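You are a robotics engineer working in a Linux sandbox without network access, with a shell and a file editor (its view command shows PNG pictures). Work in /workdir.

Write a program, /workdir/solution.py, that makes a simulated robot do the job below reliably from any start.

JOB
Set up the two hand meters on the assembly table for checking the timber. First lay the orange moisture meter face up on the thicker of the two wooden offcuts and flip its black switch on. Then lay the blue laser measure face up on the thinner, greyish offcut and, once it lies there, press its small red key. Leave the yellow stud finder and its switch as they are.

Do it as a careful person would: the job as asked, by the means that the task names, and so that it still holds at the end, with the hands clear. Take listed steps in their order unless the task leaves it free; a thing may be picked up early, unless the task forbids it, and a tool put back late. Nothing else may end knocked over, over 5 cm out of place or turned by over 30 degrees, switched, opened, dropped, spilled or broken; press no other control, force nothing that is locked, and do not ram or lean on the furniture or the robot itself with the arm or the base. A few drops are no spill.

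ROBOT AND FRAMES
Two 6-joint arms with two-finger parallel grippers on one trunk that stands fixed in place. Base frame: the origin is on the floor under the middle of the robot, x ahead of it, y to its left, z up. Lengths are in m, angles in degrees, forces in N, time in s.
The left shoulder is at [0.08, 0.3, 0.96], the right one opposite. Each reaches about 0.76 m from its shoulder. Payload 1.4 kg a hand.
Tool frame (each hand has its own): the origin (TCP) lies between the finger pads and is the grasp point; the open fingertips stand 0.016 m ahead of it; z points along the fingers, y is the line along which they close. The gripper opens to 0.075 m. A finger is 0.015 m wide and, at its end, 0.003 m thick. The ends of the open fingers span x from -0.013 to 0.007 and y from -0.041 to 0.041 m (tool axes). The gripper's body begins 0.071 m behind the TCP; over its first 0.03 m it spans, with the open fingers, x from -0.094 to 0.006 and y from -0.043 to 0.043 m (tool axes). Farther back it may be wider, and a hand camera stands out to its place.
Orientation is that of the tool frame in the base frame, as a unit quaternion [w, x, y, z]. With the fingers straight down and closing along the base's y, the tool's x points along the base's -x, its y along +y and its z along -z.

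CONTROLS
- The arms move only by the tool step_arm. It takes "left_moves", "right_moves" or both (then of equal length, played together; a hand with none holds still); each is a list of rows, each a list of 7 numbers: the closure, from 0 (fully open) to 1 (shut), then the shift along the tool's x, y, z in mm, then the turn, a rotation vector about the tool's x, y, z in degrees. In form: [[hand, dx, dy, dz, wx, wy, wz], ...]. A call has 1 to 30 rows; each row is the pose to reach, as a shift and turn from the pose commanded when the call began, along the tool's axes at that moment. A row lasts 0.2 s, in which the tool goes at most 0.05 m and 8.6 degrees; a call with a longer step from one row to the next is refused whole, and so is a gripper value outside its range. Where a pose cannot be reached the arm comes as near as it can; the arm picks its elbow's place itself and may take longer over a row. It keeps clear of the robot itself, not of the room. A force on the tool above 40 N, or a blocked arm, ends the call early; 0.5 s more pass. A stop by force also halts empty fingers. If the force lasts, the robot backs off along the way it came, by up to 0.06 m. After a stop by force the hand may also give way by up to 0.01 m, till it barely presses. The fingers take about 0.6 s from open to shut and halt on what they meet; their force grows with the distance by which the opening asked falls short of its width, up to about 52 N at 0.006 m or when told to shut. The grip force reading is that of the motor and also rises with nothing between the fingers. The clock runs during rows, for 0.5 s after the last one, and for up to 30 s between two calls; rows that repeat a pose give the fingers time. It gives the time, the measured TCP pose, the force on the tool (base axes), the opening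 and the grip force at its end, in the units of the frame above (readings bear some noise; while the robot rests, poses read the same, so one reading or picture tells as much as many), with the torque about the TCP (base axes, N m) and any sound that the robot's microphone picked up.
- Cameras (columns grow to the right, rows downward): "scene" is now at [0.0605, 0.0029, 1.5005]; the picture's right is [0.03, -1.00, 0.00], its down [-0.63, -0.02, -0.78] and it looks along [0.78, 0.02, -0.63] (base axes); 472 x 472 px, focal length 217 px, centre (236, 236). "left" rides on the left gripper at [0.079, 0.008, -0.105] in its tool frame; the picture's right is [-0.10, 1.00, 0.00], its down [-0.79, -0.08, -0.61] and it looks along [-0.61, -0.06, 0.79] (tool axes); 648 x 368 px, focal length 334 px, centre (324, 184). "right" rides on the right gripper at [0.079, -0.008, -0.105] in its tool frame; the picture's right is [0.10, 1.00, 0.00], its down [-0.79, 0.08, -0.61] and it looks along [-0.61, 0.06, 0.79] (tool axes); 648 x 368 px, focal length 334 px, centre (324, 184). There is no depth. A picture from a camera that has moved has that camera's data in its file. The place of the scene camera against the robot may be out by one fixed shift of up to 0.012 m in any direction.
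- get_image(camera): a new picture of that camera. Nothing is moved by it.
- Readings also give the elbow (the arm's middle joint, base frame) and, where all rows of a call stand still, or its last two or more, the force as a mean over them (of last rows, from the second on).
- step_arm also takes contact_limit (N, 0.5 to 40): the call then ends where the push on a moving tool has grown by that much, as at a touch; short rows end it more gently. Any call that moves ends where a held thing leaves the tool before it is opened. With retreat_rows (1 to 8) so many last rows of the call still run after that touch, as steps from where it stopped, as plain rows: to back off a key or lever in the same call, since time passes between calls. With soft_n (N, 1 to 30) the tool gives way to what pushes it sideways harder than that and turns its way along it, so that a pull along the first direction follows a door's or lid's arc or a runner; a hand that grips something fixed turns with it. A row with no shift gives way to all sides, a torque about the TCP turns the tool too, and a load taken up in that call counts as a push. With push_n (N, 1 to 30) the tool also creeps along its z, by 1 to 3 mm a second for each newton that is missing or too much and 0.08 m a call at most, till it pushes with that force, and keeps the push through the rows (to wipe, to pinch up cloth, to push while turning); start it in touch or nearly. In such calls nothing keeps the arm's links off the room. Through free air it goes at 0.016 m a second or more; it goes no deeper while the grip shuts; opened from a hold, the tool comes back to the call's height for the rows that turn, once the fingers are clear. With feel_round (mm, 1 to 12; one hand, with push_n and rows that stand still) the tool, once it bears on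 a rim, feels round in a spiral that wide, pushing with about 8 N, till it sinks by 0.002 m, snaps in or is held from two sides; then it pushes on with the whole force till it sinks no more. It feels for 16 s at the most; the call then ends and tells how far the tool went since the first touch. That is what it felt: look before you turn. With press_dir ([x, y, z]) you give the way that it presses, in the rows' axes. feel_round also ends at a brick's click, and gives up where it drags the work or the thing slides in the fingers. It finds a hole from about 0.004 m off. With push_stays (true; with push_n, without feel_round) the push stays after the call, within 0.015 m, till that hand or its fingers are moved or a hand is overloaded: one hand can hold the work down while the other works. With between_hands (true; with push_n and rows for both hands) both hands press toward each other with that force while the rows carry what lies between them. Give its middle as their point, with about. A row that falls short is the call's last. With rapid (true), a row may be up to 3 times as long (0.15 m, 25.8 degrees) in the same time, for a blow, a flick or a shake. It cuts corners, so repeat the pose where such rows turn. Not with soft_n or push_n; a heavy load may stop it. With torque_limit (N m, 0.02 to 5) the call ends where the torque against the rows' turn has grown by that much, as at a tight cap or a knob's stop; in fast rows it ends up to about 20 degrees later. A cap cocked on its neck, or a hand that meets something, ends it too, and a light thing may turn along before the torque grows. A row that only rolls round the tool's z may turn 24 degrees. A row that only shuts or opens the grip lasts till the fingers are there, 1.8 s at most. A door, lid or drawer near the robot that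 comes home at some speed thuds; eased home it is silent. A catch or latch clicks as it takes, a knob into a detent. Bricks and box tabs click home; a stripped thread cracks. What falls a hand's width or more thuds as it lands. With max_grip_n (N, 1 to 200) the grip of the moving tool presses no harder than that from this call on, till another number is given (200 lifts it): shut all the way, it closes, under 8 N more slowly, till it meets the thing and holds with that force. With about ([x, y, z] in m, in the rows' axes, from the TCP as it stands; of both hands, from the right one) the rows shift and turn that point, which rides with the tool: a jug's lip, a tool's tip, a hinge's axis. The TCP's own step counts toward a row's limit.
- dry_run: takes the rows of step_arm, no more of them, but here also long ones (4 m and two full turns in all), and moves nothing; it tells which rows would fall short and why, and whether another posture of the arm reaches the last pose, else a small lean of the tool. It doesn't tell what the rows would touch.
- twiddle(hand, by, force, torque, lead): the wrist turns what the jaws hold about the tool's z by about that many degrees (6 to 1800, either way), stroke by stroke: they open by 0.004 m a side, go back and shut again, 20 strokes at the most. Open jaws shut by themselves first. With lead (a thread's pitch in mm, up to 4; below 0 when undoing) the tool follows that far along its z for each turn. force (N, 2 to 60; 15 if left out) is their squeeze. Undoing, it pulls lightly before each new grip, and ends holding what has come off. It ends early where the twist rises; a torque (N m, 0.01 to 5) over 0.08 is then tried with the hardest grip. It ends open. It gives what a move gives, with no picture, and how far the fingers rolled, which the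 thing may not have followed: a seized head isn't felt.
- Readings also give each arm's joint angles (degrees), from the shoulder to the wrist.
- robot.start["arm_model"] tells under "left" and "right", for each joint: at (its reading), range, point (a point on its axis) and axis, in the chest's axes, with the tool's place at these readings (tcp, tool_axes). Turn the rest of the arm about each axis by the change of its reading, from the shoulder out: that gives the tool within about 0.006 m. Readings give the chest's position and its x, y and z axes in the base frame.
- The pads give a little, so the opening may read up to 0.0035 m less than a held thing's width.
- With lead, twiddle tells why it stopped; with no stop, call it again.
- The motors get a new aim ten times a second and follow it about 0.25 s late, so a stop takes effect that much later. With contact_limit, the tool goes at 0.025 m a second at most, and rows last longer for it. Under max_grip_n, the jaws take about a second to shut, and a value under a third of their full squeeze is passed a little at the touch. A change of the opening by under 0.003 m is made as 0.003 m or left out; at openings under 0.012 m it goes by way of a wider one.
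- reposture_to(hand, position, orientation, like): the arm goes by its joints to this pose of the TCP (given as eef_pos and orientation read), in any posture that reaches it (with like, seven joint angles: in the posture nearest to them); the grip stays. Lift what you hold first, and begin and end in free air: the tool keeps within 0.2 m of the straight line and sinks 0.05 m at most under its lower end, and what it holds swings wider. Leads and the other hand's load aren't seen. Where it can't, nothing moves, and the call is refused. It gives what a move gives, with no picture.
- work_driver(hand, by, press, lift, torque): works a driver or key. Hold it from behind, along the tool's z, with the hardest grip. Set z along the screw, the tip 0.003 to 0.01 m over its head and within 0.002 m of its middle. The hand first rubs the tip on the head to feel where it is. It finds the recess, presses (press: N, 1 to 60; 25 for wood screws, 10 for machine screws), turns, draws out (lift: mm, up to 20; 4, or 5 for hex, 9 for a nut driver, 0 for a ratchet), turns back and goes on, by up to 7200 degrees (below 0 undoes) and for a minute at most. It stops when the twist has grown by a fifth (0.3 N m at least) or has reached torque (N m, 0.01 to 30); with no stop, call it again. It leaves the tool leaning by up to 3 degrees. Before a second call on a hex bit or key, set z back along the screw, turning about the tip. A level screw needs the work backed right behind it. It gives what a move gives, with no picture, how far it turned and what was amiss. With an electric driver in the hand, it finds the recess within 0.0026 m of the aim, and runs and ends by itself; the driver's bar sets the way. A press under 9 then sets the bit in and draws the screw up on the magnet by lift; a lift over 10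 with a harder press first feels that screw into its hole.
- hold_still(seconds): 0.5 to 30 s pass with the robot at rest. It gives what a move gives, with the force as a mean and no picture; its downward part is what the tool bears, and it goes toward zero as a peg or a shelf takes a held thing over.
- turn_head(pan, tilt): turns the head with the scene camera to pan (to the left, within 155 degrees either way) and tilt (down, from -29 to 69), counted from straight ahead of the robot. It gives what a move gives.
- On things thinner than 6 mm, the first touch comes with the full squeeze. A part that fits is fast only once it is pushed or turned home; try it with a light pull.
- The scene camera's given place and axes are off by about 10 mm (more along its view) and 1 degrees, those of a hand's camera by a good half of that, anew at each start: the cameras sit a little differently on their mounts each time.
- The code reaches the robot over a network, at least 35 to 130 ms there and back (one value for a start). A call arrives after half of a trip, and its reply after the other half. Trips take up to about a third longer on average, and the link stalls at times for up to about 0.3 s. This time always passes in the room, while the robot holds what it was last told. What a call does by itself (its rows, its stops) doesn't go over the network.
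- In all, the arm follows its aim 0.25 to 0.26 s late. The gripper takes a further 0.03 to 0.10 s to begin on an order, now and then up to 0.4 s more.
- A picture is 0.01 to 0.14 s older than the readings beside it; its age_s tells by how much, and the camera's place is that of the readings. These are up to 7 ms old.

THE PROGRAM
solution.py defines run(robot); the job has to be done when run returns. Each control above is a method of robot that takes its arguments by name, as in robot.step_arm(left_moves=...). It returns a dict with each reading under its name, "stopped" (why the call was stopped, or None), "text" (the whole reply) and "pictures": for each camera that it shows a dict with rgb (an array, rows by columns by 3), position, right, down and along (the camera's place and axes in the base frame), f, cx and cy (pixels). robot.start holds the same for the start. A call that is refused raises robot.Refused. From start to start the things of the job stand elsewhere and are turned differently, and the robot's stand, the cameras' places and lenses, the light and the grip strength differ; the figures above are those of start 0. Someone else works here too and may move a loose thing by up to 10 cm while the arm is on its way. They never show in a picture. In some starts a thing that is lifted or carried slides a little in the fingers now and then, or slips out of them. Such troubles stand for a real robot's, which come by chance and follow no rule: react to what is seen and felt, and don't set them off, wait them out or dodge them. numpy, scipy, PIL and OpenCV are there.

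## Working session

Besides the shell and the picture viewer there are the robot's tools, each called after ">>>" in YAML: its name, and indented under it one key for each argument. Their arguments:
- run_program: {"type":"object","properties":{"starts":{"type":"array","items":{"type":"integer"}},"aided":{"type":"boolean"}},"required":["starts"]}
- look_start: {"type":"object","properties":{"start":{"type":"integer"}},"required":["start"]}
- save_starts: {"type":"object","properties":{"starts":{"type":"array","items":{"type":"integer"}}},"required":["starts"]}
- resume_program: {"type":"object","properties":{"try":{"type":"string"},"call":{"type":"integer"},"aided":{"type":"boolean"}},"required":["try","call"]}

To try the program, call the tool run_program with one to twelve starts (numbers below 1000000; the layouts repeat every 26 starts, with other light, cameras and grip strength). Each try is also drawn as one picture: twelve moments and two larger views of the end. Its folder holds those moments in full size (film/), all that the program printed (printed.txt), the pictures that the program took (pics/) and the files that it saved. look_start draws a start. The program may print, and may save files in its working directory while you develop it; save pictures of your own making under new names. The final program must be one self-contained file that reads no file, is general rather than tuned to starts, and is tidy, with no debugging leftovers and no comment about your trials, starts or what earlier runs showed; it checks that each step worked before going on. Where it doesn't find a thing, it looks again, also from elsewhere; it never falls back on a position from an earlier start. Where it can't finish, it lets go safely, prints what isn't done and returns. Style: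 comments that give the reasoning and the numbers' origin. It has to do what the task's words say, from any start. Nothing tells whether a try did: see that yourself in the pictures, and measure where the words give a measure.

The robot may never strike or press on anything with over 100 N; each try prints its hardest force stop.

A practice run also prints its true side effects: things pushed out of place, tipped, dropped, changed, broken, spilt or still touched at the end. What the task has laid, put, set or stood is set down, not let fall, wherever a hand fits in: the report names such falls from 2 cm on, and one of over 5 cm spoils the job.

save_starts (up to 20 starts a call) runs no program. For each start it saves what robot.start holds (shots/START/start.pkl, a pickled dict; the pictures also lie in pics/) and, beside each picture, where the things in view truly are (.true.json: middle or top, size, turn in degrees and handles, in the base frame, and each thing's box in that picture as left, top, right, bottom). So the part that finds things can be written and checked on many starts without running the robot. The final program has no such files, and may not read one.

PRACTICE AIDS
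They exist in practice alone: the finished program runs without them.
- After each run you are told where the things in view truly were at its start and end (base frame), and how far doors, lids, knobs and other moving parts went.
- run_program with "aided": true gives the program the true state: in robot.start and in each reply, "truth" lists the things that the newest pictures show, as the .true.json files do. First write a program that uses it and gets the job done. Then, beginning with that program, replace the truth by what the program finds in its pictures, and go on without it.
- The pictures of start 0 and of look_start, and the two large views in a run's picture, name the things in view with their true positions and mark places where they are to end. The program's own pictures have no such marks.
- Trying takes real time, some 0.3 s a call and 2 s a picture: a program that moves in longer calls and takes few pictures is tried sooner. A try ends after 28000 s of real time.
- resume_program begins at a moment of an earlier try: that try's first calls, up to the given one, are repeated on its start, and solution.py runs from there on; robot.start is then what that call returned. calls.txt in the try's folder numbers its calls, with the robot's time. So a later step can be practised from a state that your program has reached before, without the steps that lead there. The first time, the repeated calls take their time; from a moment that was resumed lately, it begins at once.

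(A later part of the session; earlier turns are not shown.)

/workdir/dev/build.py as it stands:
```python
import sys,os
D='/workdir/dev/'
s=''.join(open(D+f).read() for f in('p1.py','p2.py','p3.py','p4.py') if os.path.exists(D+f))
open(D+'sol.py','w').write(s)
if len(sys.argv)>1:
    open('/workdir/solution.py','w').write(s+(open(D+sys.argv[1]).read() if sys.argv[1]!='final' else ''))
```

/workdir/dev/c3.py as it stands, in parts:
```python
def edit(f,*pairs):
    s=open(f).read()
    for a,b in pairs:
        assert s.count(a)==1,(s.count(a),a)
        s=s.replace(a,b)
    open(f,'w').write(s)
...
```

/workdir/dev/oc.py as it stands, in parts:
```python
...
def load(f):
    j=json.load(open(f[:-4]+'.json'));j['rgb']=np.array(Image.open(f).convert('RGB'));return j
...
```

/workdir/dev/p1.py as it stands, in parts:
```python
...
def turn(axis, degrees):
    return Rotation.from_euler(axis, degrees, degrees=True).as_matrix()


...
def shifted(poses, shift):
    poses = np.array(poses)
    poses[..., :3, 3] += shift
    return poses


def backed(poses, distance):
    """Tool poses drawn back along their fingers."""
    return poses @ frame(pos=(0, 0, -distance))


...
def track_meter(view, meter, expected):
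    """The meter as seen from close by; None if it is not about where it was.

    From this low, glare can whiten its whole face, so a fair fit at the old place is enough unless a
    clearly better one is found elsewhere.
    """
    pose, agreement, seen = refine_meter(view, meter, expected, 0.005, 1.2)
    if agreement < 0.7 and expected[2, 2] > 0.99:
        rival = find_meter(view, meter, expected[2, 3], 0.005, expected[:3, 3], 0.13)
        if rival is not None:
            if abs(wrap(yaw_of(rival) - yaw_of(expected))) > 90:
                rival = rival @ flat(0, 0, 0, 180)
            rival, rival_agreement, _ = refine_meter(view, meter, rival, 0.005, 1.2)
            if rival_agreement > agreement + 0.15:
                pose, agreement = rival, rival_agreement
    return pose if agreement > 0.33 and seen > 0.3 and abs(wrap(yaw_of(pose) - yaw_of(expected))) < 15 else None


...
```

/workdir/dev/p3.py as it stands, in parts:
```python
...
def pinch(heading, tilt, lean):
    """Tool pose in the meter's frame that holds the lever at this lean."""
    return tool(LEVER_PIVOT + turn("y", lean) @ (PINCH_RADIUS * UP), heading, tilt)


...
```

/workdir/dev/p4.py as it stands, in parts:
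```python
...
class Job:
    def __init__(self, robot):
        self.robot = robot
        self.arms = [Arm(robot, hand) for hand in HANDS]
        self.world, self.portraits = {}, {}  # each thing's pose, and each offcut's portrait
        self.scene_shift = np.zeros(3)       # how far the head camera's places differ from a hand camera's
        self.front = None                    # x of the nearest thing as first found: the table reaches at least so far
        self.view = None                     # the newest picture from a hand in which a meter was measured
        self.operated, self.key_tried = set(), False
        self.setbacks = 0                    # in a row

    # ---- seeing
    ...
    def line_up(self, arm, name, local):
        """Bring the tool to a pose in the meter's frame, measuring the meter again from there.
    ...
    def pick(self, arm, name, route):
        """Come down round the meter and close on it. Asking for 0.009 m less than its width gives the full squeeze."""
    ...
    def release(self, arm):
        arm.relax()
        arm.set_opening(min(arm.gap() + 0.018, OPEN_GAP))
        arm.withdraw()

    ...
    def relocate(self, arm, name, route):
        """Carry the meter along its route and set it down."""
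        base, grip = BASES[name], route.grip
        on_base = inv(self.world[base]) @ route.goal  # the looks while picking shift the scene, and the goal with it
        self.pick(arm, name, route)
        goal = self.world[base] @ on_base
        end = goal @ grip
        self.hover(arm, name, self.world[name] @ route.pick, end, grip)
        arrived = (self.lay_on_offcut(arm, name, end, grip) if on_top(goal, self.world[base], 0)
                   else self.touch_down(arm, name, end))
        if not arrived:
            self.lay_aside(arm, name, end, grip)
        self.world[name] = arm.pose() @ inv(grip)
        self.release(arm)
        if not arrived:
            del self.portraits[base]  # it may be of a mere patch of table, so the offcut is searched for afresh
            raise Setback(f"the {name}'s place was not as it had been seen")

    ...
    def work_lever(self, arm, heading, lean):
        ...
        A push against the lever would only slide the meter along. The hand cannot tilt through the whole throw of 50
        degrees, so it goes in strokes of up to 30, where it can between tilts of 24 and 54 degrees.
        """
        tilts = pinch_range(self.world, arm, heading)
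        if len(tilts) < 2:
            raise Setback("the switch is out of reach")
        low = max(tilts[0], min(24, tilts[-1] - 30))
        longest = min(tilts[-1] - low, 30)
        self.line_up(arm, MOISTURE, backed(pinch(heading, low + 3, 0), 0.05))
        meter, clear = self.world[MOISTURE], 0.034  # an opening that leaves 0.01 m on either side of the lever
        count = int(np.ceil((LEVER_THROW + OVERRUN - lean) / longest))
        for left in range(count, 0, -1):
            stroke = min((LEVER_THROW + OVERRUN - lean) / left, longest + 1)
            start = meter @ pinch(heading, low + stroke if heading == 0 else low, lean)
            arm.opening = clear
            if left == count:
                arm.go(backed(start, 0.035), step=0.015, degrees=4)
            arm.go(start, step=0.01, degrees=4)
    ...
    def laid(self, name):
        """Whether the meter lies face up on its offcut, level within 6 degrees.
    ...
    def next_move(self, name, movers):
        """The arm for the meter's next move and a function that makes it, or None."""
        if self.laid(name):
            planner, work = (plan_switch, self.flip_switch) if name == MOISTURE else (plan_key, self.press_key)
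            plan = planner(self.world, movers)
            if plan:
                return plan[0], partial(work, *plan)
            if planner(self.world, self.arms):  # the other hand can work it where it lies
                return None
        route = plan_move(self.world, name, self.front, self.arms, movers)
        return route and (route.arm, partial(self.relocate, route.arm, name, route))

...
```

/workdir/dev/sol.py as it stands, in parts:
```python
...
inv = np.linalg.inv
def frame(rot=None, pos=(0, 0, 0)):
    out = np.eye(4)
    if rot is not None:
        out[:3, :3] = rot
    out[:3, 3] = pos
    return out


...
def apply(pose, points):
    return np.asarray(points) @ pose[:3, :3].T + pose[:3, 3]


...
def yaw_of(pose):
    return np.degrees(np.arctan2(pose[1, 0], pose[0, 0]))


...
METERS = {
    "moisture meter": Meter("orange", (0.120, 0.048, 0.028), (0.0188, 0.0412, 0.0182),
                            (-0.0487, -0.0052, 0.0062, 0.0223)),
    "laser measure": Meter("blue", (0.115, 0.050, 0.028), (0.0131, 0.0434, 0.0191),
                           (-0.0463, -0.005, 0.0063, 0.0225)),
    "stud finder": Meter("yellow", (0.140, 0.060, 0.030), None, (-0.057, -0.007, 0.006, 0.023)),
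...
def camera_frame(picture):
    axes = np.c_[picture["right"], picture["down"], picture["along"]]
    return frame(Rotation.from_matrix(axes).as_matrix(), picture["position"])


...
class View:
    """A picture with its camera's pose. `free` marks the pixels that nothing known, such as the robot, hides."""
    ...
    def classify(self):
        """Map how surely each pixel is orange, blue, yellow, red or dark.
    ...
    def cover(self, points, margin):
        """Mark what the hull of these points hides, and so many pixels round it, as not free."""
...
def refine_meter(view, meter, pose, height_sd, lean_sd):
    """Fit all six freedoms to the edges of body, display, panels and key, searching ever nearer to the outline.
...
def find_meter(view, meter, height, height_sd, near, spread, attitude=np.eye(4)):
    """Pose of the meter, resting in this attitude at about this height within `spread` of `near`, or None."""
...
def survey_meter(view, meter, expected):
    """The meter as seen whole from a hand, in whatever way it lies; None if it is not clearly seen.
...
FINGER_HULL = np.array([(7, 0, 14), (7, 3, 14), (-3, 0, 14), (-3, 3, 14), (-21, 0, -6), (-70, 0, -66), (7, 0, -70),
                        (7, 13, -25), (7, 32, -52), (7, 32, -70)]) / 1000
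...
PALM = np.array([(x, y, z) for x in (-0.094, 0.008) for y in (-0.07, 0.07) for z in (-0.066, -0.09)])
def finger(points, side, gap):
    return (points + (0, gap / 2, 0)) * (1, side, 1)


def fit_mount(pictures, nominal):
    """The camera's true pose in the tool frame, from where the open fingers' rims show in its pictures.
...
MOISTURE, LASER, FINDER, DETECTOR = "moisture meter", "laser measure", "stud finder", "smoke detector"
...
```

>>> run_program:
  starts: [286]

```text
start 286: the program ran to its end; ended at 170 s after 91 calls; force stops 0; side effects: none; picture: runs/046_start286/film.png
truly, at the start (base frame, m): moisture meter middle [0.597, -0.01, 0.914], turned 62.0 degrees; stud offcut middle [0.58, -0.127, 0.919], turned 0.0 degrees; laser measure middle [0.551, 0.094, 0.914], turned 99.0 degrees; floor plank offcut middle [0.538, 0.264, 0.91], turned 176.0 degrees; stud finder middle [0.71, 0.063, 0.915], turned 0.0 degrees; smoke detector middle [0.61, -0.277, 0.918], turned -90.0 degrees; smoke detector battery cover middle [0.634, -0.277, 0.939], turned to -0.0 degrees (shut 0.0, open 110.0); wire nut middle [0.536, -0.287, 0.687], turned -73.0 degrees; wire nut middle [0.537, -0.325, 0.687], turned -104.0 degrees; wire nut middle [0.534, -0.251, 0.687], turned -81.0 degrees; nine volt battery middle [0.571, -0.481, 0.908], turned -70.0 degrees; wire nut middle [0.534, -0.219, 0.687], turned -90.0 degrees; dry cell middle [0.557, -0.166, 0.681], turned -89.0 degrees; batteries drawer middle [0.654, -0.2, 0.7], slid to 0.0 (shut 0.0, open 0.34); dry cell middle [0.558, -0.023, 0.681], turned -86.0 degrees; dust cloth middle [0.624, 0.549, 0.902], its own corners [[0.494, 0.666, 0.901], [0.505, 0.427, 0.902], [0.747, 0.437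, 0.901], [0.735, 0.672, 0.901]], 100% lying open
truly, at the end (base frame, m): moisture meter middle [0.559, -0.131, 0.952], turned 73.0 degrees; stud offcut middle [0.58, -0.127, 0.919], turned 0.0 degrees; moisture meter switch middle [0.58, -0.138, 0.977], turned to 50.0 degrees (shut 0.0, open 50.0); laser measure middle [0.54, 0.265, 0.934], turned 87.0 degrees; floor plank offcut middle [0.538, 0.264, 0.91], turned 176.0 degrees; laser measure m button middle [0.552, 0.264, 0.952], slid to -0.0 (shut 0.0, open 0.004); stud finder middle [0.71, 0.063, 0.915], turned 0.0 degrees; nine volt battery middle [0.571, -0.481, 0.908], turned -70.0 degrees; smoke detector test button middle [0.578, -0.277, 0.94], slid to -0.0 (shut 0.0, open 0.004); dust cloth middle [0.624, 0.549, 0.902], its own corners [[0.494, 0.666, 0.901], [0.505, 0.427, 0.902], [0.747, 0.437, 0.901], [0.735, 0.672, 0.901]], 100% lying open; smoke detector middle [0.61, -0.277, 0.918], turned -90.0 degrees; smoke detector battery cover middle [0.634, -0.277, 0.939], turned to -0.0 degrees (shut 0.0, open 110.0)
truly, parts that move: smoke detector battery cover turns from 0 (shut) to 110 (open) degrees: -0 at the start, -0 to -0 on the way, -0 at the end; batteries drawer slides from 0 (shut) to 340 (open) mm: 0 at the start, 0 to 0 on the way, 0 at the end; moisture meter switch turns from 0 (shut) to 50 (open) degrees: -0 at the start, -0 to 50 on the way, 50 at the end; laser measure m button slides from 0 (shut) to 4 (open) mm: -0 at the start, -0 to 4 on the way, -0 at the end; stud finder switch turns from 0 (shut) to 50 (open) degrees: -0 at the start, -0 to -0 on the way, -0 at the end; bulb test board switch turns from 0 (shut) to 50 (open) degrees: -0 at the start, -0 to -0 on the way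, -0 at the end; smoke detector test button slides from 0 (shut) to 4 (open) mm: -0 at the start, -0 to -0 on the way, -0 at the end; tag printer print button slides from 0 (shut) to 4 (open) mm: -0 at the start, -0 to -0 on the way, -0 at the end
```

```bash
cd /workdir && grep -nE "fit|SETBACK|>>|LEVER|look " runs/046_start286/log.txt | cut -c1-170 | head -70; cat runs/046_start286/printed.txt
```

```text
15:    fit #8 q 0.86 seen 1.00 (0.602 -0.014 0.906 y151 up 1)
16:    fit #8 q 0.86 seen 1.00 (0.602 -0.014 0.907 y151 up 1)
17:    look (0.601 -0.012 0.900 y151 up 0)  E [-0.  -0.  -4.3] [1.  0.5 0. ]
19:  >> pick
21:    fit #10 q 0.89 seen 1.00 (0.601 -0.017 0.902 y152 up 1)
22:    look (0.601 -0.016 0.900 y152 up 0)  E [ 0.  -0.  -6.3] [ 1.1  0.4 -0. ]
28:  >> touch_down
46:    fit #26 q 0.86 seen 1.00 (0.571 -0.127 0.952 y159 up 3)
47:    fit #26 q 0.86 seen 1.00 (0.571 -0.127 0.952 y159 up 3)
48:    look (0.567 -0.132 0.938 y159 up 0)  E [-0.  -0.  -9.5] [-2.3  1.9  0. ]
49:  LEVER -24.0 None None
50:  >> work_lever
52:    fit #28 q 0.92 seen 0.44 (0.567 -0.122 0.939 y159 up 3)
53:    look (0.564 -0.125 0.938 y159 up 0)  E [ 0.  -0.  -9.5] [-3.2  3.5 -0. ]
55:    fit #30 q 0.93 seen 0.43 (0.565 -0.126 0.939 y159 up 1)
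56:    look (0.564 -0.127 0.938 y159 up 0)  E [  0.    0.  -10.5] [-4.1  3.8 -0. ]
78:    fit #52 q 0.89 seen 1.00 (0.567 -0.140 0.939 y161 up 3)
79:    fit #52 q 0.89 seen 1.00 (0.567 -0.140 0.939 y161 up 3)
80:    look (0.566 -0.136 0.938 y160 up 0)  E [ 0.  -0.  -9.6] [-3.   2.1 -0. ]
81:  LEVER 25.0 None None
95:    fit #58 q 0.89 seen 1.00 (0.545 0.092 0.898 y-172 up 1)
96:    fit #58 q 0.89 seen 1.00 (0.545 0.092 0.898 y-172 up 1)
97:    look (0.550 0.092 0.900 y-172 up 0)  E [ 0.   0.  -4.8] [ 1.  -0.5  0. ]
99:  >> pick
101:    fit #60 q 0.96 seen 0.87 (0.550 0.091 0.899 y-171 up 0)
102:    look (0.550 0.091 0.900 y-171 up 0)  E [ 0.   0.  -3.5] [1.5 0.1 0. ]
108:  >> touch_down
127:    fit #77 q 0.87 seen 1.00 (0.542 0.266 0.921 y176 up 2)
128:    fit #77 q 0.87 seen 1.00 (0.542 0.266 0.921 y176 up 2)
129:    look (0.540 0.263 0.920 y176 up 0)  E [-0.   0.  -3.8] [-0.1  0.1  0. ]
130:  >> press_key
132:    fit #79 q 0.97 seen 0.56 (0.539 0.263 0.920 y176 up 1)
133:    look (0.539 0.263 0.920 y176 up 0)  E [ 0.   0.  -3.9] [ 0.4 -0.4 -0. ]
135:    fit #81 q 0.99 seen 0.51 (0.540 0.266 0.919 y177 up 1)
136:    look (0.539 0.266 0.920 y177 up 0)  E [ 0.   0.  -3.2] [ 0.6  0.1 -0. ]
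143:    fit #87 q 0.86 seen 1.00 (0.541 0.267 0.921 y176 up 1)
144:    fit #87 q 0.85 seen 1.00 (0.541 0.267 0.921 y176 up 1)
145:    look (0.540 0.266 0.920 y176 up 0)  E [-0.  -0.  -4.5] [0.  0.1 0. ]
```

```bash
cd /workdir && ls runs | tail -20; ls runs/044_start286 runs/044_start286/pics | head -60; cat runs/044_start286/printed.txt; grep -n "def tool" -A12 dev/p2.py dev/p1.py | head -50; grep -n "def refine_meter" -A52 dev/p1.py
```

```text
042_start284
042_start285
043_start274
043_start278
043_start282
043_start284
044_start286
044_start287
044_start288
044_start289
044_start290
044_start291
044_start292
044_start293
044_start294
044_start295
044_start296
044_start297
045_start286
046_start286
runs/044_start286:
calls.txt
film
film.png
pics
printed.txt
solution.py

runs/044_start286/pics:
000_left.json
000_left.png
000_right.json
000_right.png
000_scene.json
000_scene.png
007_scene.json
007_scene.png
010_left.json
010_left.png
013_left.json
013_left.png
019_left.json
019_left.png
032_scene.json
032_scene.png
035_right.json
035_right.png
038_right.json
038_right.png
043_scene.json
043_scene.png
046_right.json
046_right.png
049_right.json
049_right.png
054_scene.json
054_scene.png
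057_right.json
057_right.png
059_right.json
059_right.png
062_right.json
062_right.png
081_right.json
081_right.png
086_scene.json
086_scene.png
089_left.json
089_left.png
091_left.json
091_left.png
097_left.json
097_left.png
109_scene.json
109_scene.png
111_left.json
111_left.png
114_left.json
114_left.png
116_left.json
Setback: the moisture meter is not where it was seen before.
Setback: the moisture meter is not where it was seen before.
dev/p2.py:21:def tool(position, heading, tilt):
dev/p2.py-22-    """Tool pose with level jaws, the fingers leaning from straight down toward the heading."""
dev/p2.py-23-    return frame(turn("z", heading) @ turn("y", 180 - tilt), position)
dev/p2.py-24-
dev/p2.py-25-
dev/p2.py-26-def joints(hand, poses):
dev/p2.py-27-    """Joint angles (rad) for tool poses, and the distance from shoulder to wrist that they need."""
dev/p2.py-28-    wrist = poses[..., :3, 3] - poses[..., :3, :3] @ WRIST_TO_TCP - shoulder(hand)
dev/p2.py-29-    swing = np.arctan2(wrist[..., 1], wrist[..., 0])
dev/p2.py-30-    c, s = np.cos(swing), np.sin(swing)
dev/p2.py-31-    x, z = (np.stack([c * v[..., 0] + s * v[..., 1], c * v[..., 1] - s * v[..., 0], v[..., 2]], -1)
dev/p2.py-32-            for v in (poses[..., :3, 0], poses[..., :3, 2]))
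dev/p2.py-33-    side, out = np.arcsin(z[..., 1].clip(-1, 1)), np.arctan2(z[..., 0], -z[..., 2])
--
dev/p2.py:46:def tool_at(hand, angles):
dev/p2.py-47-    """Tool pose for joint angles (rad)."""
dev/p2.py-48-    swing, lean, elbow, pitch, side, roll = angles
dev/p2.py-49-    fore, out = lean + elbow - FOREARM_BEND, np.pi - lean - elbow - pitch
dev/p2.py-50-    wrist = np.array([SHOULDER_OUT + UPPER_ARM * np.sin(lean) + FOREARM * np.sin(fore) + WRIST_LINK * np.sin(out), 0,
dev/p2.py-51-                      UPPER_ARM * np.cos(lean) + FOREARM * np.cos(fore) - WRIST_LINK * np.cos(out)])
dev/p2.py-52-    z = np.array([np.cos(side) * np.sin(out), np.sin(side), -np.cos(side) * np.cos(out)])
dev/p2.py-53-    x = np.array([-np.cos(out), 0, -np.sin(out)])
dev/p2.py-54-    x = np.cos(roll) * x + np.sin(roll) * np.cross(z, x)
dev/p2.py-55-    axes = np.c_[x, np.cross(z, x), z]
dev/p2.py-56-    return flat(*shoulder(hand), np.degrees(swing)) @ frame(axes, wrist + axes @ WRIST_TO_TCP)
dev/p2.py-57-
dev/p2.py-58-
382:def refine_meter(view, meter, pose, height_sd, lean_sd):
383-    """Fit all six freedoms to the edges of body, display, panels and key, searching ever nearer to the outline.
384-
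385-    Height and lean are held to those of the given pose within height_sd and lean_sd.
386-    Returns the pose, the share of the visible outline that agrees with it, and the share that is visible.
387-    """
388-    body, dark, red = view.maps[meter.colour], view.maps["dark"], view.maps["red"]
389-    to_camera, height, upright = inv(view.pose), apply(pose, meter.middle)[2], pose[2, :3]
390-    for reach in (16, 12, 8, 5, 3, 3):
391-        local = to_camera @ pose
392-        eye = inv(local)[:3, 3]
393-        parts = [(meter.hull, 0.6 * (body + view.maps["pale " + meter.colour]))]  # either map alone makes a clear edge
394-        # Display and panels count only when seen at more than 7 and 12 degrees; flatter, their edges merge.
395-        if eye[2] - meter.size[2] > 0.12 * np.linalg.norm(eye):
396-            parts.append((meter.display, (1 - body) * (1 - dark) * (1 - red)))
397-        parts += [(panel, dark) for panel in meter.panels
398-                  if eye[1] * np.sign(panel[0, 1]) - meter.size[1] / 2 > 0.2 * np.linalg.norm(eye)]
399-        if meter.colour == "blue" and eye[2] > meter.size[2]:
400-            parts.append((key_points(), red))
401-        pieces = []
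402-        for index, (points, inner) in enumerate(parts):
403-            points, normals = outline(view, local, points)
404-            if len(points):
405-                found, good, seen = find_edges(view, inner, view.pixels(apply(local, points)), normals,
406-                                               reach if index == 0 else min(reach, 8))
407-                pieces.append((points, normals, found, good, seen))
408-        if not pieces:
409-            return pose, 0.0, 0.0
410-        points, normals, found, good, seen = (np.concatenate(column) for column in zip(*pieces))
411-
412-        def misses(six):
413-            return ((view.pixels(apply(local @ nudge(six), points)) - found) * normals).sum(1)
414-
415-        def cost(six):  # grows only with the logarithm of a miss, so that false edges have little say
416-            miss = misses(six)[good] / max(reach / 4, 0.8)
417-            moved = pose @ nudge(six)
418-            return np.r_[0.5 * np.sign(miss) * np.sqrt(np.log1p(miss ** 2)),
419-                         (apply(moved, meter.middle)[2] - height) / height_sd,
420-                         moved[:2, :3] @ upright / np.radians(lean_sd), six[:3] / 0.03, six[3:] / 0.3]
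421-
422-        six = least_squares(cost, np.zeros(6), x_scale=[0.001] * 3 + [0.01] * 3, method="lm", max_nfev=150).x
423-        pose = pose @ nudge(six)
424-    agree = good & (np.abs(misses(six)) < 1.5)
425-    return pose, agree.sum() / max(seen.sum(), 1), seen.mean()
426-
427-
428-def find_meter(view, meter, height, height_sd, near, spread, attitude=np.eye(4)):
429-    """Pose of the meter, resting in this attitude at about this height within `spread` of `near`, or None."""
430-    layers = meter_layers(view, meter)
431-    # Seeds: the largest blobs of its colour that cover at least a quarter of a square of its width.
432-    mask = cv2.morphologyEx(((view.maps[meter.colour] > 0.5) & (view.free > 0)).astype(np.uint8),
433-                            cv2.MORPH_CLOSE, np.ones((3, 3), np.uint8))
434-    _, _, stats, middles = cv2.connectedComponentsWithStats(mask)
```

```bash
cd /workdir/dev && python3 build.py && cat t77.py && cat > t78.py <<'EOF'
import json, sys
from PIL import Image
from sol import *
D='/workdir/runs/044_start286/pics/'
def pic(n):
    j=json.load(open(D+n+'.json')); j['rgb']=np.array(Image.open(D+n+'.png').convert('RGB')); return j
print(json.load(open(D+'035_right.json')))
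EOF
python3 t78.py; sed -n 30,62p /workdir/runs/044_start286/calls.txt | cut -c1-150; grep -n "^class View" -A30 p1.py; grep -n "def camera_frame" -A6 p1.py; grep -n "def survey_meter" -A25 p1.py
```

```text
from oc import *
ims=[]
for f in sys.argv[2:]:
    im=load('/workdir/runs/%s/pics/%s.png'%(sys.argv[1],f))['rgb']
    im=cv2.resize(im[175:325,115:379],(427,243),interpolation=cv2.INTER_CUBIC) if 'scene' in f else cv2.resize(up(im),(427,243),interpolation=cv2.INTER_AREA)
    cv2.putText(im,f,(5,18),0,.5,(255,0,0),2);ims.append(im)
sheet(ims,3)
{'position': [0.3599, -0.2306, 1.1281], 'right': [-0.4714, 0.8806, -0.0476], 'down': [0.3455, 0.2341, 0.9088], 'along': [0.8114, 0.412, -0.4145], 'f': 333.8, 'cx': 324.0, 'cy': 184.0, 'age_s': 0.046}
30 74.1 s step_arm
31 77.5 s step_arm
32 78.6 s turn_head
33 78.7 s get_image
34 86.1 s step_arm
35 86.2 s get_image
36 91.4 s step_arm
37 91.5 s get_image
38 95.8 s step_arm
39 99.1 s step_arm
40 100.2 s turn_head
41 100.3 s get_image
42 107.9 s step_arm
43 108.0 s get_image
44 113.2 s step_arm
45 113.3 s get_image
46 116.5 s step_arm
47 116.6 s get_image
48 119.8 s step_arm
49 121.5 s step_arm
50 122.6 s step_arm
51 124.1 s step_arm
52 127.3 s step_arm
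53 128.7 s step_arm
54 129.9 s step_arm
55 132.2 s step_arm
56 133.4 s step_arm
57 134.8 s step_arm
58 138.1 s step_arm
59 139.5 s step_arm
60 140.7 s step_arm
61 142.1 s step_arm
62 144.8 s step_arm
194:class View:
195-    """A picture with its camera's pose. `free` marks the pixels that nothing known, such as the robot, hides."""
196-
197-    def __init__(self, picture, pose):
198-        self.pose = pose
199-        self.rgb = picture["rgb"].astype(np.float32)
200-        self.f = picture["f"]
201-        self.centre = np.array([picture["cx"], picture["cy"]]) - 0.5
202-        self.logs = np.log(cv2.GaussianBlur(self.rgb, (0, 0), 0.6) + FLOOR)
203-        self.free = np.zeros(self.rgb.shape[:2], np.float32)
204-        self.free[3:-3, 3:-3] = 1
205-
206-    def classify(self):
207-        """Map how surely each pixel is orange, blue, yellow, red or dark.
208-
209-        Colours are taken as log ratios to the table's wood in the same picture, which cancels exposure and colour
210-        cast. Each threshold lies between the tone of a paint and that of its nearest look-alike, mostly bare wood.
211-        The pale maps, with thresholds half as high, take in paint that glare has bleached; they are too loose to
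212-        find a meter by, but they put its outline at the rim and not where the glare begins.
213-        """
214-        spots = np.stack(np.meshgrid(np.arange(0.48, 0.8, 0.005), np.arange(-0.4, 0.45, 0.005), TABLE_Z), -1)
215-        pixels = self.project(spots.reshape(-1, 3))
216-        seen = sample(self.logs, pixels)[sample(self.free, pixels) > 0.99]
217-        # The wood is about 0.10 redder than green and 0.18 greener than blue; the bounds leave room for any cast.
218-        tint = -np.diff(seen, axis=1)
219-        woody = (np.abs(tint - (0.10, 0.18)) < (0.13, 0.16)).all(1) & (seen[:, 0] < BURNT)
220-        if woody.sum() > 60:
221-            self.wood = np.median(seen[woody], axis=0)
222-        else:
223-            self.wood = np.median(self.logs) + np.array([0.10, 0.0, -0.18])
224-        self.tone = self.logs - self.wood.astype(np.float32)
185:def camera_frame(picture):
186-    axes = np.c_[picture["right"], picture["down"], picture["along"]]
187-    return frame(Rotation.from_matrix(axes).as_matrix(), picture["position"])
188-
189-
190-FLOOR = 12                   # added to pixel values before the logarithm, so that grain in the dark stays small
191-BURNT = np.log(249 + FLOOR)  # a channel this near to 255 is overexposed
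464:def survey_meter(view, meter, expected):
465-    """The meter as seen whole from a hand, in whatever way it lies; None if it is not clearly seen.
466-
467-    It is looked for within 0.13 m: the 0.1 m by which it may have been moved, and the cameras' error.
468-    """
469-    layers, height = meter_layers(view, meter), expected[2, 3]
470-
471-    def fit(start, lean_sd):
472-        pose, agreement, seen = refine_meter(view, meter, start, 0.012, lean_sd)
473-        return meter_score(view, meter, layers, pose[None])[0], agreement * (seen > 0.3), pose
474-
475-    starts = [expected, find_meter(view, meter, height, 0.012, expected[:3, 3], 0.13)]
476-    fits = [max((fit(start, 3) for start in starts if start is not None), key=lambda entry: entry[0])]
477-    if fits[0][1] < 0.7:  # a right fit has some three quarters of its outline on edges; a fallen meter may lie rolled
478-        starts = [find_meter(view, meter, height, 0.012, expected[:3, 3], 0.13, meter.rolled(roll))
479-                  for roll in (-90, -60, -30, 30, 60, 90, 180)]
480-        fits += [fit(start, 12) for start in starts + [fits[0][2]] if start is not None]
481-    _, agreement, pose = max(fits, key=lambda entry: entry[0] * (0.5 + entry[1]))
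482-    return pose if agreement > 0.45 else None
483-
484-
485-def track_meter(view, meter, expected):
486-    """The meter as seen from close by; None if it is not about where it was.
487-
488-    From this low, glare can whiten its whole face, so a fair fit at the old place is enough unless a
489-    clearly better one is found elsewhere.
```

```bash
cd /workdir/dev && cat > t78.py <<'EOF'
import json, sys
from PIL import Image
from sol import *
np.set_printoptions(precision=3,suppress=True)
D='/workdir/runs/044_start286/pics/'
def pic(n):
    j=json.load(open(D+n+'.json')); j['rgb']=np.array(Image.open(D+n+'.png').convert('RGB')); return j
st=pic('000_right')
given=frame(np.c_[[0.10,1,0],[-0.79,0.08,-0.61],[-0.61,0.06,0.79]],(0.079,-0.008,-0.105)); given[:3,:3]=Rotation.from_matrix(given[:3,:3]).as_matrix()
mount=fit_mount([st,pic('035_right')],given)
def view(n):
    p=pic(n); T=camera_frame(p)@inv(given); v=View(p,T@mount)
    for pts in (finger(FINGER_HULL,-1,.075),finger(FINGER_HULL,1,.075),PALM): v.cover(apply(T,pts),3)
    v.classify(); return v
M=METERS[MOISTURE]
for a,b in (('035_right','038_right'),('046_right','049_right'),('057_right','059_right')):
    v=view(a); P=find_meter(v,M,0.938,0.012,np.array([.58,-.13,.938]),.13); P=survey_meter(v,M,P)
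    r=refine_meter(view(b),M,P,.005,1.2); print(a,P[:3,3],yaw_of(P),b,r[0][:3,3],'agree %.2f seen %.2f'%r[1:])
EOF
OMP_NUM_THREADS=1 python3 t78.py
```

```text
035_right [ 0.56  -0.127  0.951] 166.547659840032 038_right [ 0.558 -0.12   0.948] agree 0.88 seen 0.29
046_right [ 0.559 -0.125  0.952] 166.61646073991574 049_right [ 0.558 -0.12   0.948] agree 0.92 seen 0.29
057_right [ 0.559 -0.125  0.952] 166.63757936130176 059_right [ 0.558 -0.12   0.948] agree 0.94 seen 0.36
```

```bash
cd /workdir/dev && cat > c4.py <<'EOF'
from c3 import edit
edit('p1.py',
('''    From this low, glare can whiten its whole face, so a fair fit at the old place is enough unless a
    clearly better one is found elsewhere.
''','''    From this low, glare can whiten its whole face, so a fair fit at the old place is enough unless a
    clearly better one is found elsewhere. Only its far end may be in the picture: a fifth of its edges will do.
'''),
('''agreement > 0.33 and seen > 0.3 and''','''agreement > 0.33 and seen > 0.2 and'''))
edit('p4.py',
('''        self.line_up(arm, MOISTURE, backed(pinch(heading, low + 3, 0), 0.05))
''','''        behind = turn("z", heading) @ (-0.02, 0, 0)  # straight over the lever, the camera would see little of the meter
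        self.line_up(arm, MOISTURE, shifted(backed(pinch(heading, low + 3, 0), 0.05), behind))
'''),
('''        self.operated, self.key_tried = set(), False
''','''        self.operated, self.key_tried = set(), False
        self.unplaced = set()                # meters that were picked up and have not been set down since
'''),
('''        self.pick(arm, name, route)
        goal =''','''        self.pick(arm, name, route)
        self.unplaced.add(name)
        goal ='''),
('''        self.release(arm)
        if not arrived:
''','''        self.release(arm)
        self.unplaced.discard(name)
        if not arrived:
'''),
('''        """The arm for the meter's next move and a function that makes it, or None."""
        if self.laid(name):
''','''        """The arm for the meter's next move and a function that makes it, or None.

        A meter that has slipped out onto its offcut lies there by chance, so it is picked up and set down properly
        unless that keeps failing.
        """
        if self.laid(name) and (name not in self.unplaced or self.setbacks > 2):
'''))
EOF
python3 c4.py && grep -n "def plan_move" -A62 p3.py
```

```text
217:def plan_move(world, name, front, arms, movers):
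218-    """The meter's next move: onto its offcut, or first to a handier spot if no one grip serves both ends well."""
219-    meter, roll = METERS[name], roll_of(world[name])
220-    if abs(roll) > 68:
221-        # On its side it is taken by its face and back, near the display, away from switch and key. Let go at a
222-        # roll of 45 degrees, well short of the 68 at which it balances, it tips 0.016 m onward onto its back.
223-        side = np.sign(roll)
224-        grips = make_grips([0.012, 0.022, 0.032], 0.035, meter.size[2], meter.rolled(90 * side))
225-        control = boxes_of(name, np.eye(4))[1:]
226-        grips.costs[:] += crowding(clearance(grips.held, finger_points(grips.width), control) - 0.002)
227-        spots, costs = handy_spots(world, name, front, arms)
228-        tipping = shifted(meter.rolled(45 * side), (0, -0.016 * side, 0))
229-        return best_route(world, name, movers, grips, spots @ tipping, costs)
230-    grips, second_pick = flat_grips(name), 8  # a second pick costs as much as a clearly awkward grip
231-    direct = best_route(world, name, movers, grips, *offcut_goals(world, name, arms))
232-    if direct and direct.cost < second_pick + 4:
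233-        return direct
234-    spots, costs = handy_spots(world, name, front, arms)
235-    via = best_route(world, name, movers, grips, spots, costs + second_pick)
236-    return min(filter(None, (direct, via)), key=lambda route: route.cost, default=None)
237-
238-
239-def pinch_range(world, arm, heading):
240-    """Tool tilts at which the hand can hold the lever, at either end of its throw."""
241-    poses = world[MOISTURE] @ np.array([[pinch(heading, tilt, lean) for tilt in PINCH_TILTS]
242-                                        for lean in (-LEVER_THROW, LEVER_THROW)])
243-    boxes = obstacles(world, MOISTURE) + boxes_of(MOISTURE, world[MOISTURE])[:1] + [TABLE]
244-    return PINCH_TILTS[((arm.strain(poses) < 5) & (clearance(poses, HAND_POINTS, boxes) > 0.008)).all(0)]
245-
246-
247-def plan_switch(world, movers):
248-    """The arm, and its heading in the meter's frame, that allow the longest strokes, or None."""
249-    plans = [(arm, heading) for arm in movers for heading in (0, 180)]
250-    plan = max(plans, key=lambda plan: len(pinch_range(world, *plan)))
251-    return plan if len(pinch_range(world, *plan)) > 2 else None
252-
253-
254-def plan_key(world, movers):
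255-    """The arm, and its pose in the laser measure's frame, that put the shut fingertips on the key, or None."""
256-    key, options = apply(world[LASER], KEY_TOP), []
257-    for arm in movers:
258-        for aside, tilt, _ in lattice(np.arange(-30, 31, 15), np.arange(22, 62, 4), [0]):
259-            pose = tool(key, arm.bearing(key) + aside, tilt) @ frame(pos=-FINGERTIP)
260-            room = clearance(shifted(pose, -0.005 * UP), HAND_POINTS, obstacles(world) + [TABLE])
261-            cost = arm.strain(pose) + arm.strain(backed(pose, 0.05)) + crowding(room - 0.005) \
262-                + ((tilt - 25) / 15) ** 2 + (aside / 30) ** 2
263-            options.append((cost, arm, inv(world[LASER]) @ pose))
264-    cost, arm, local = min(options, key=lambda option: option[0])
265-    return (arm, local) if np.isfinite(cost) else None
266-
267-
268-def look_pose(world, name, arm):
269-    """Tool pose that shows the whole meter below the fingers, from as steep as the arm allows and not end-on."""
270-    middle = apply(world[name], METERS[name].middle)
271-    aside, tilts, _ = lattice(np.arange(-45, 46, 5), np.arange(18, 64, 3), [0]).T
272-    headings = arm.bearing(middle) + aside
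273-    poses = np.array([tool(middle, *angles) for angles in zip(headings, tilts)]) @ frame(pos=(0.03, 0, -0.15))
274-    end_on = (28 - np.abs(wrap(headings - yaw_of(world[name]), 180))).clip(0)
275-    costs = arm.strain(poses).clip(max=20) + tilts / 30 + (aside / 40) ** 2 + end_on / 8 \
276-        + crowding(hand_clearance(poses, OPEN_GAP, obstacles(world)) - 0.015).clip(max=20)
277-    return poses[costs.argmin()]
```

```bash
cd /workdir/dev && python3 build.py dbg.py && python3 -m py_compile ../solution.py && awk 'length>122' sol.py | wc -l
```

```text
0
```

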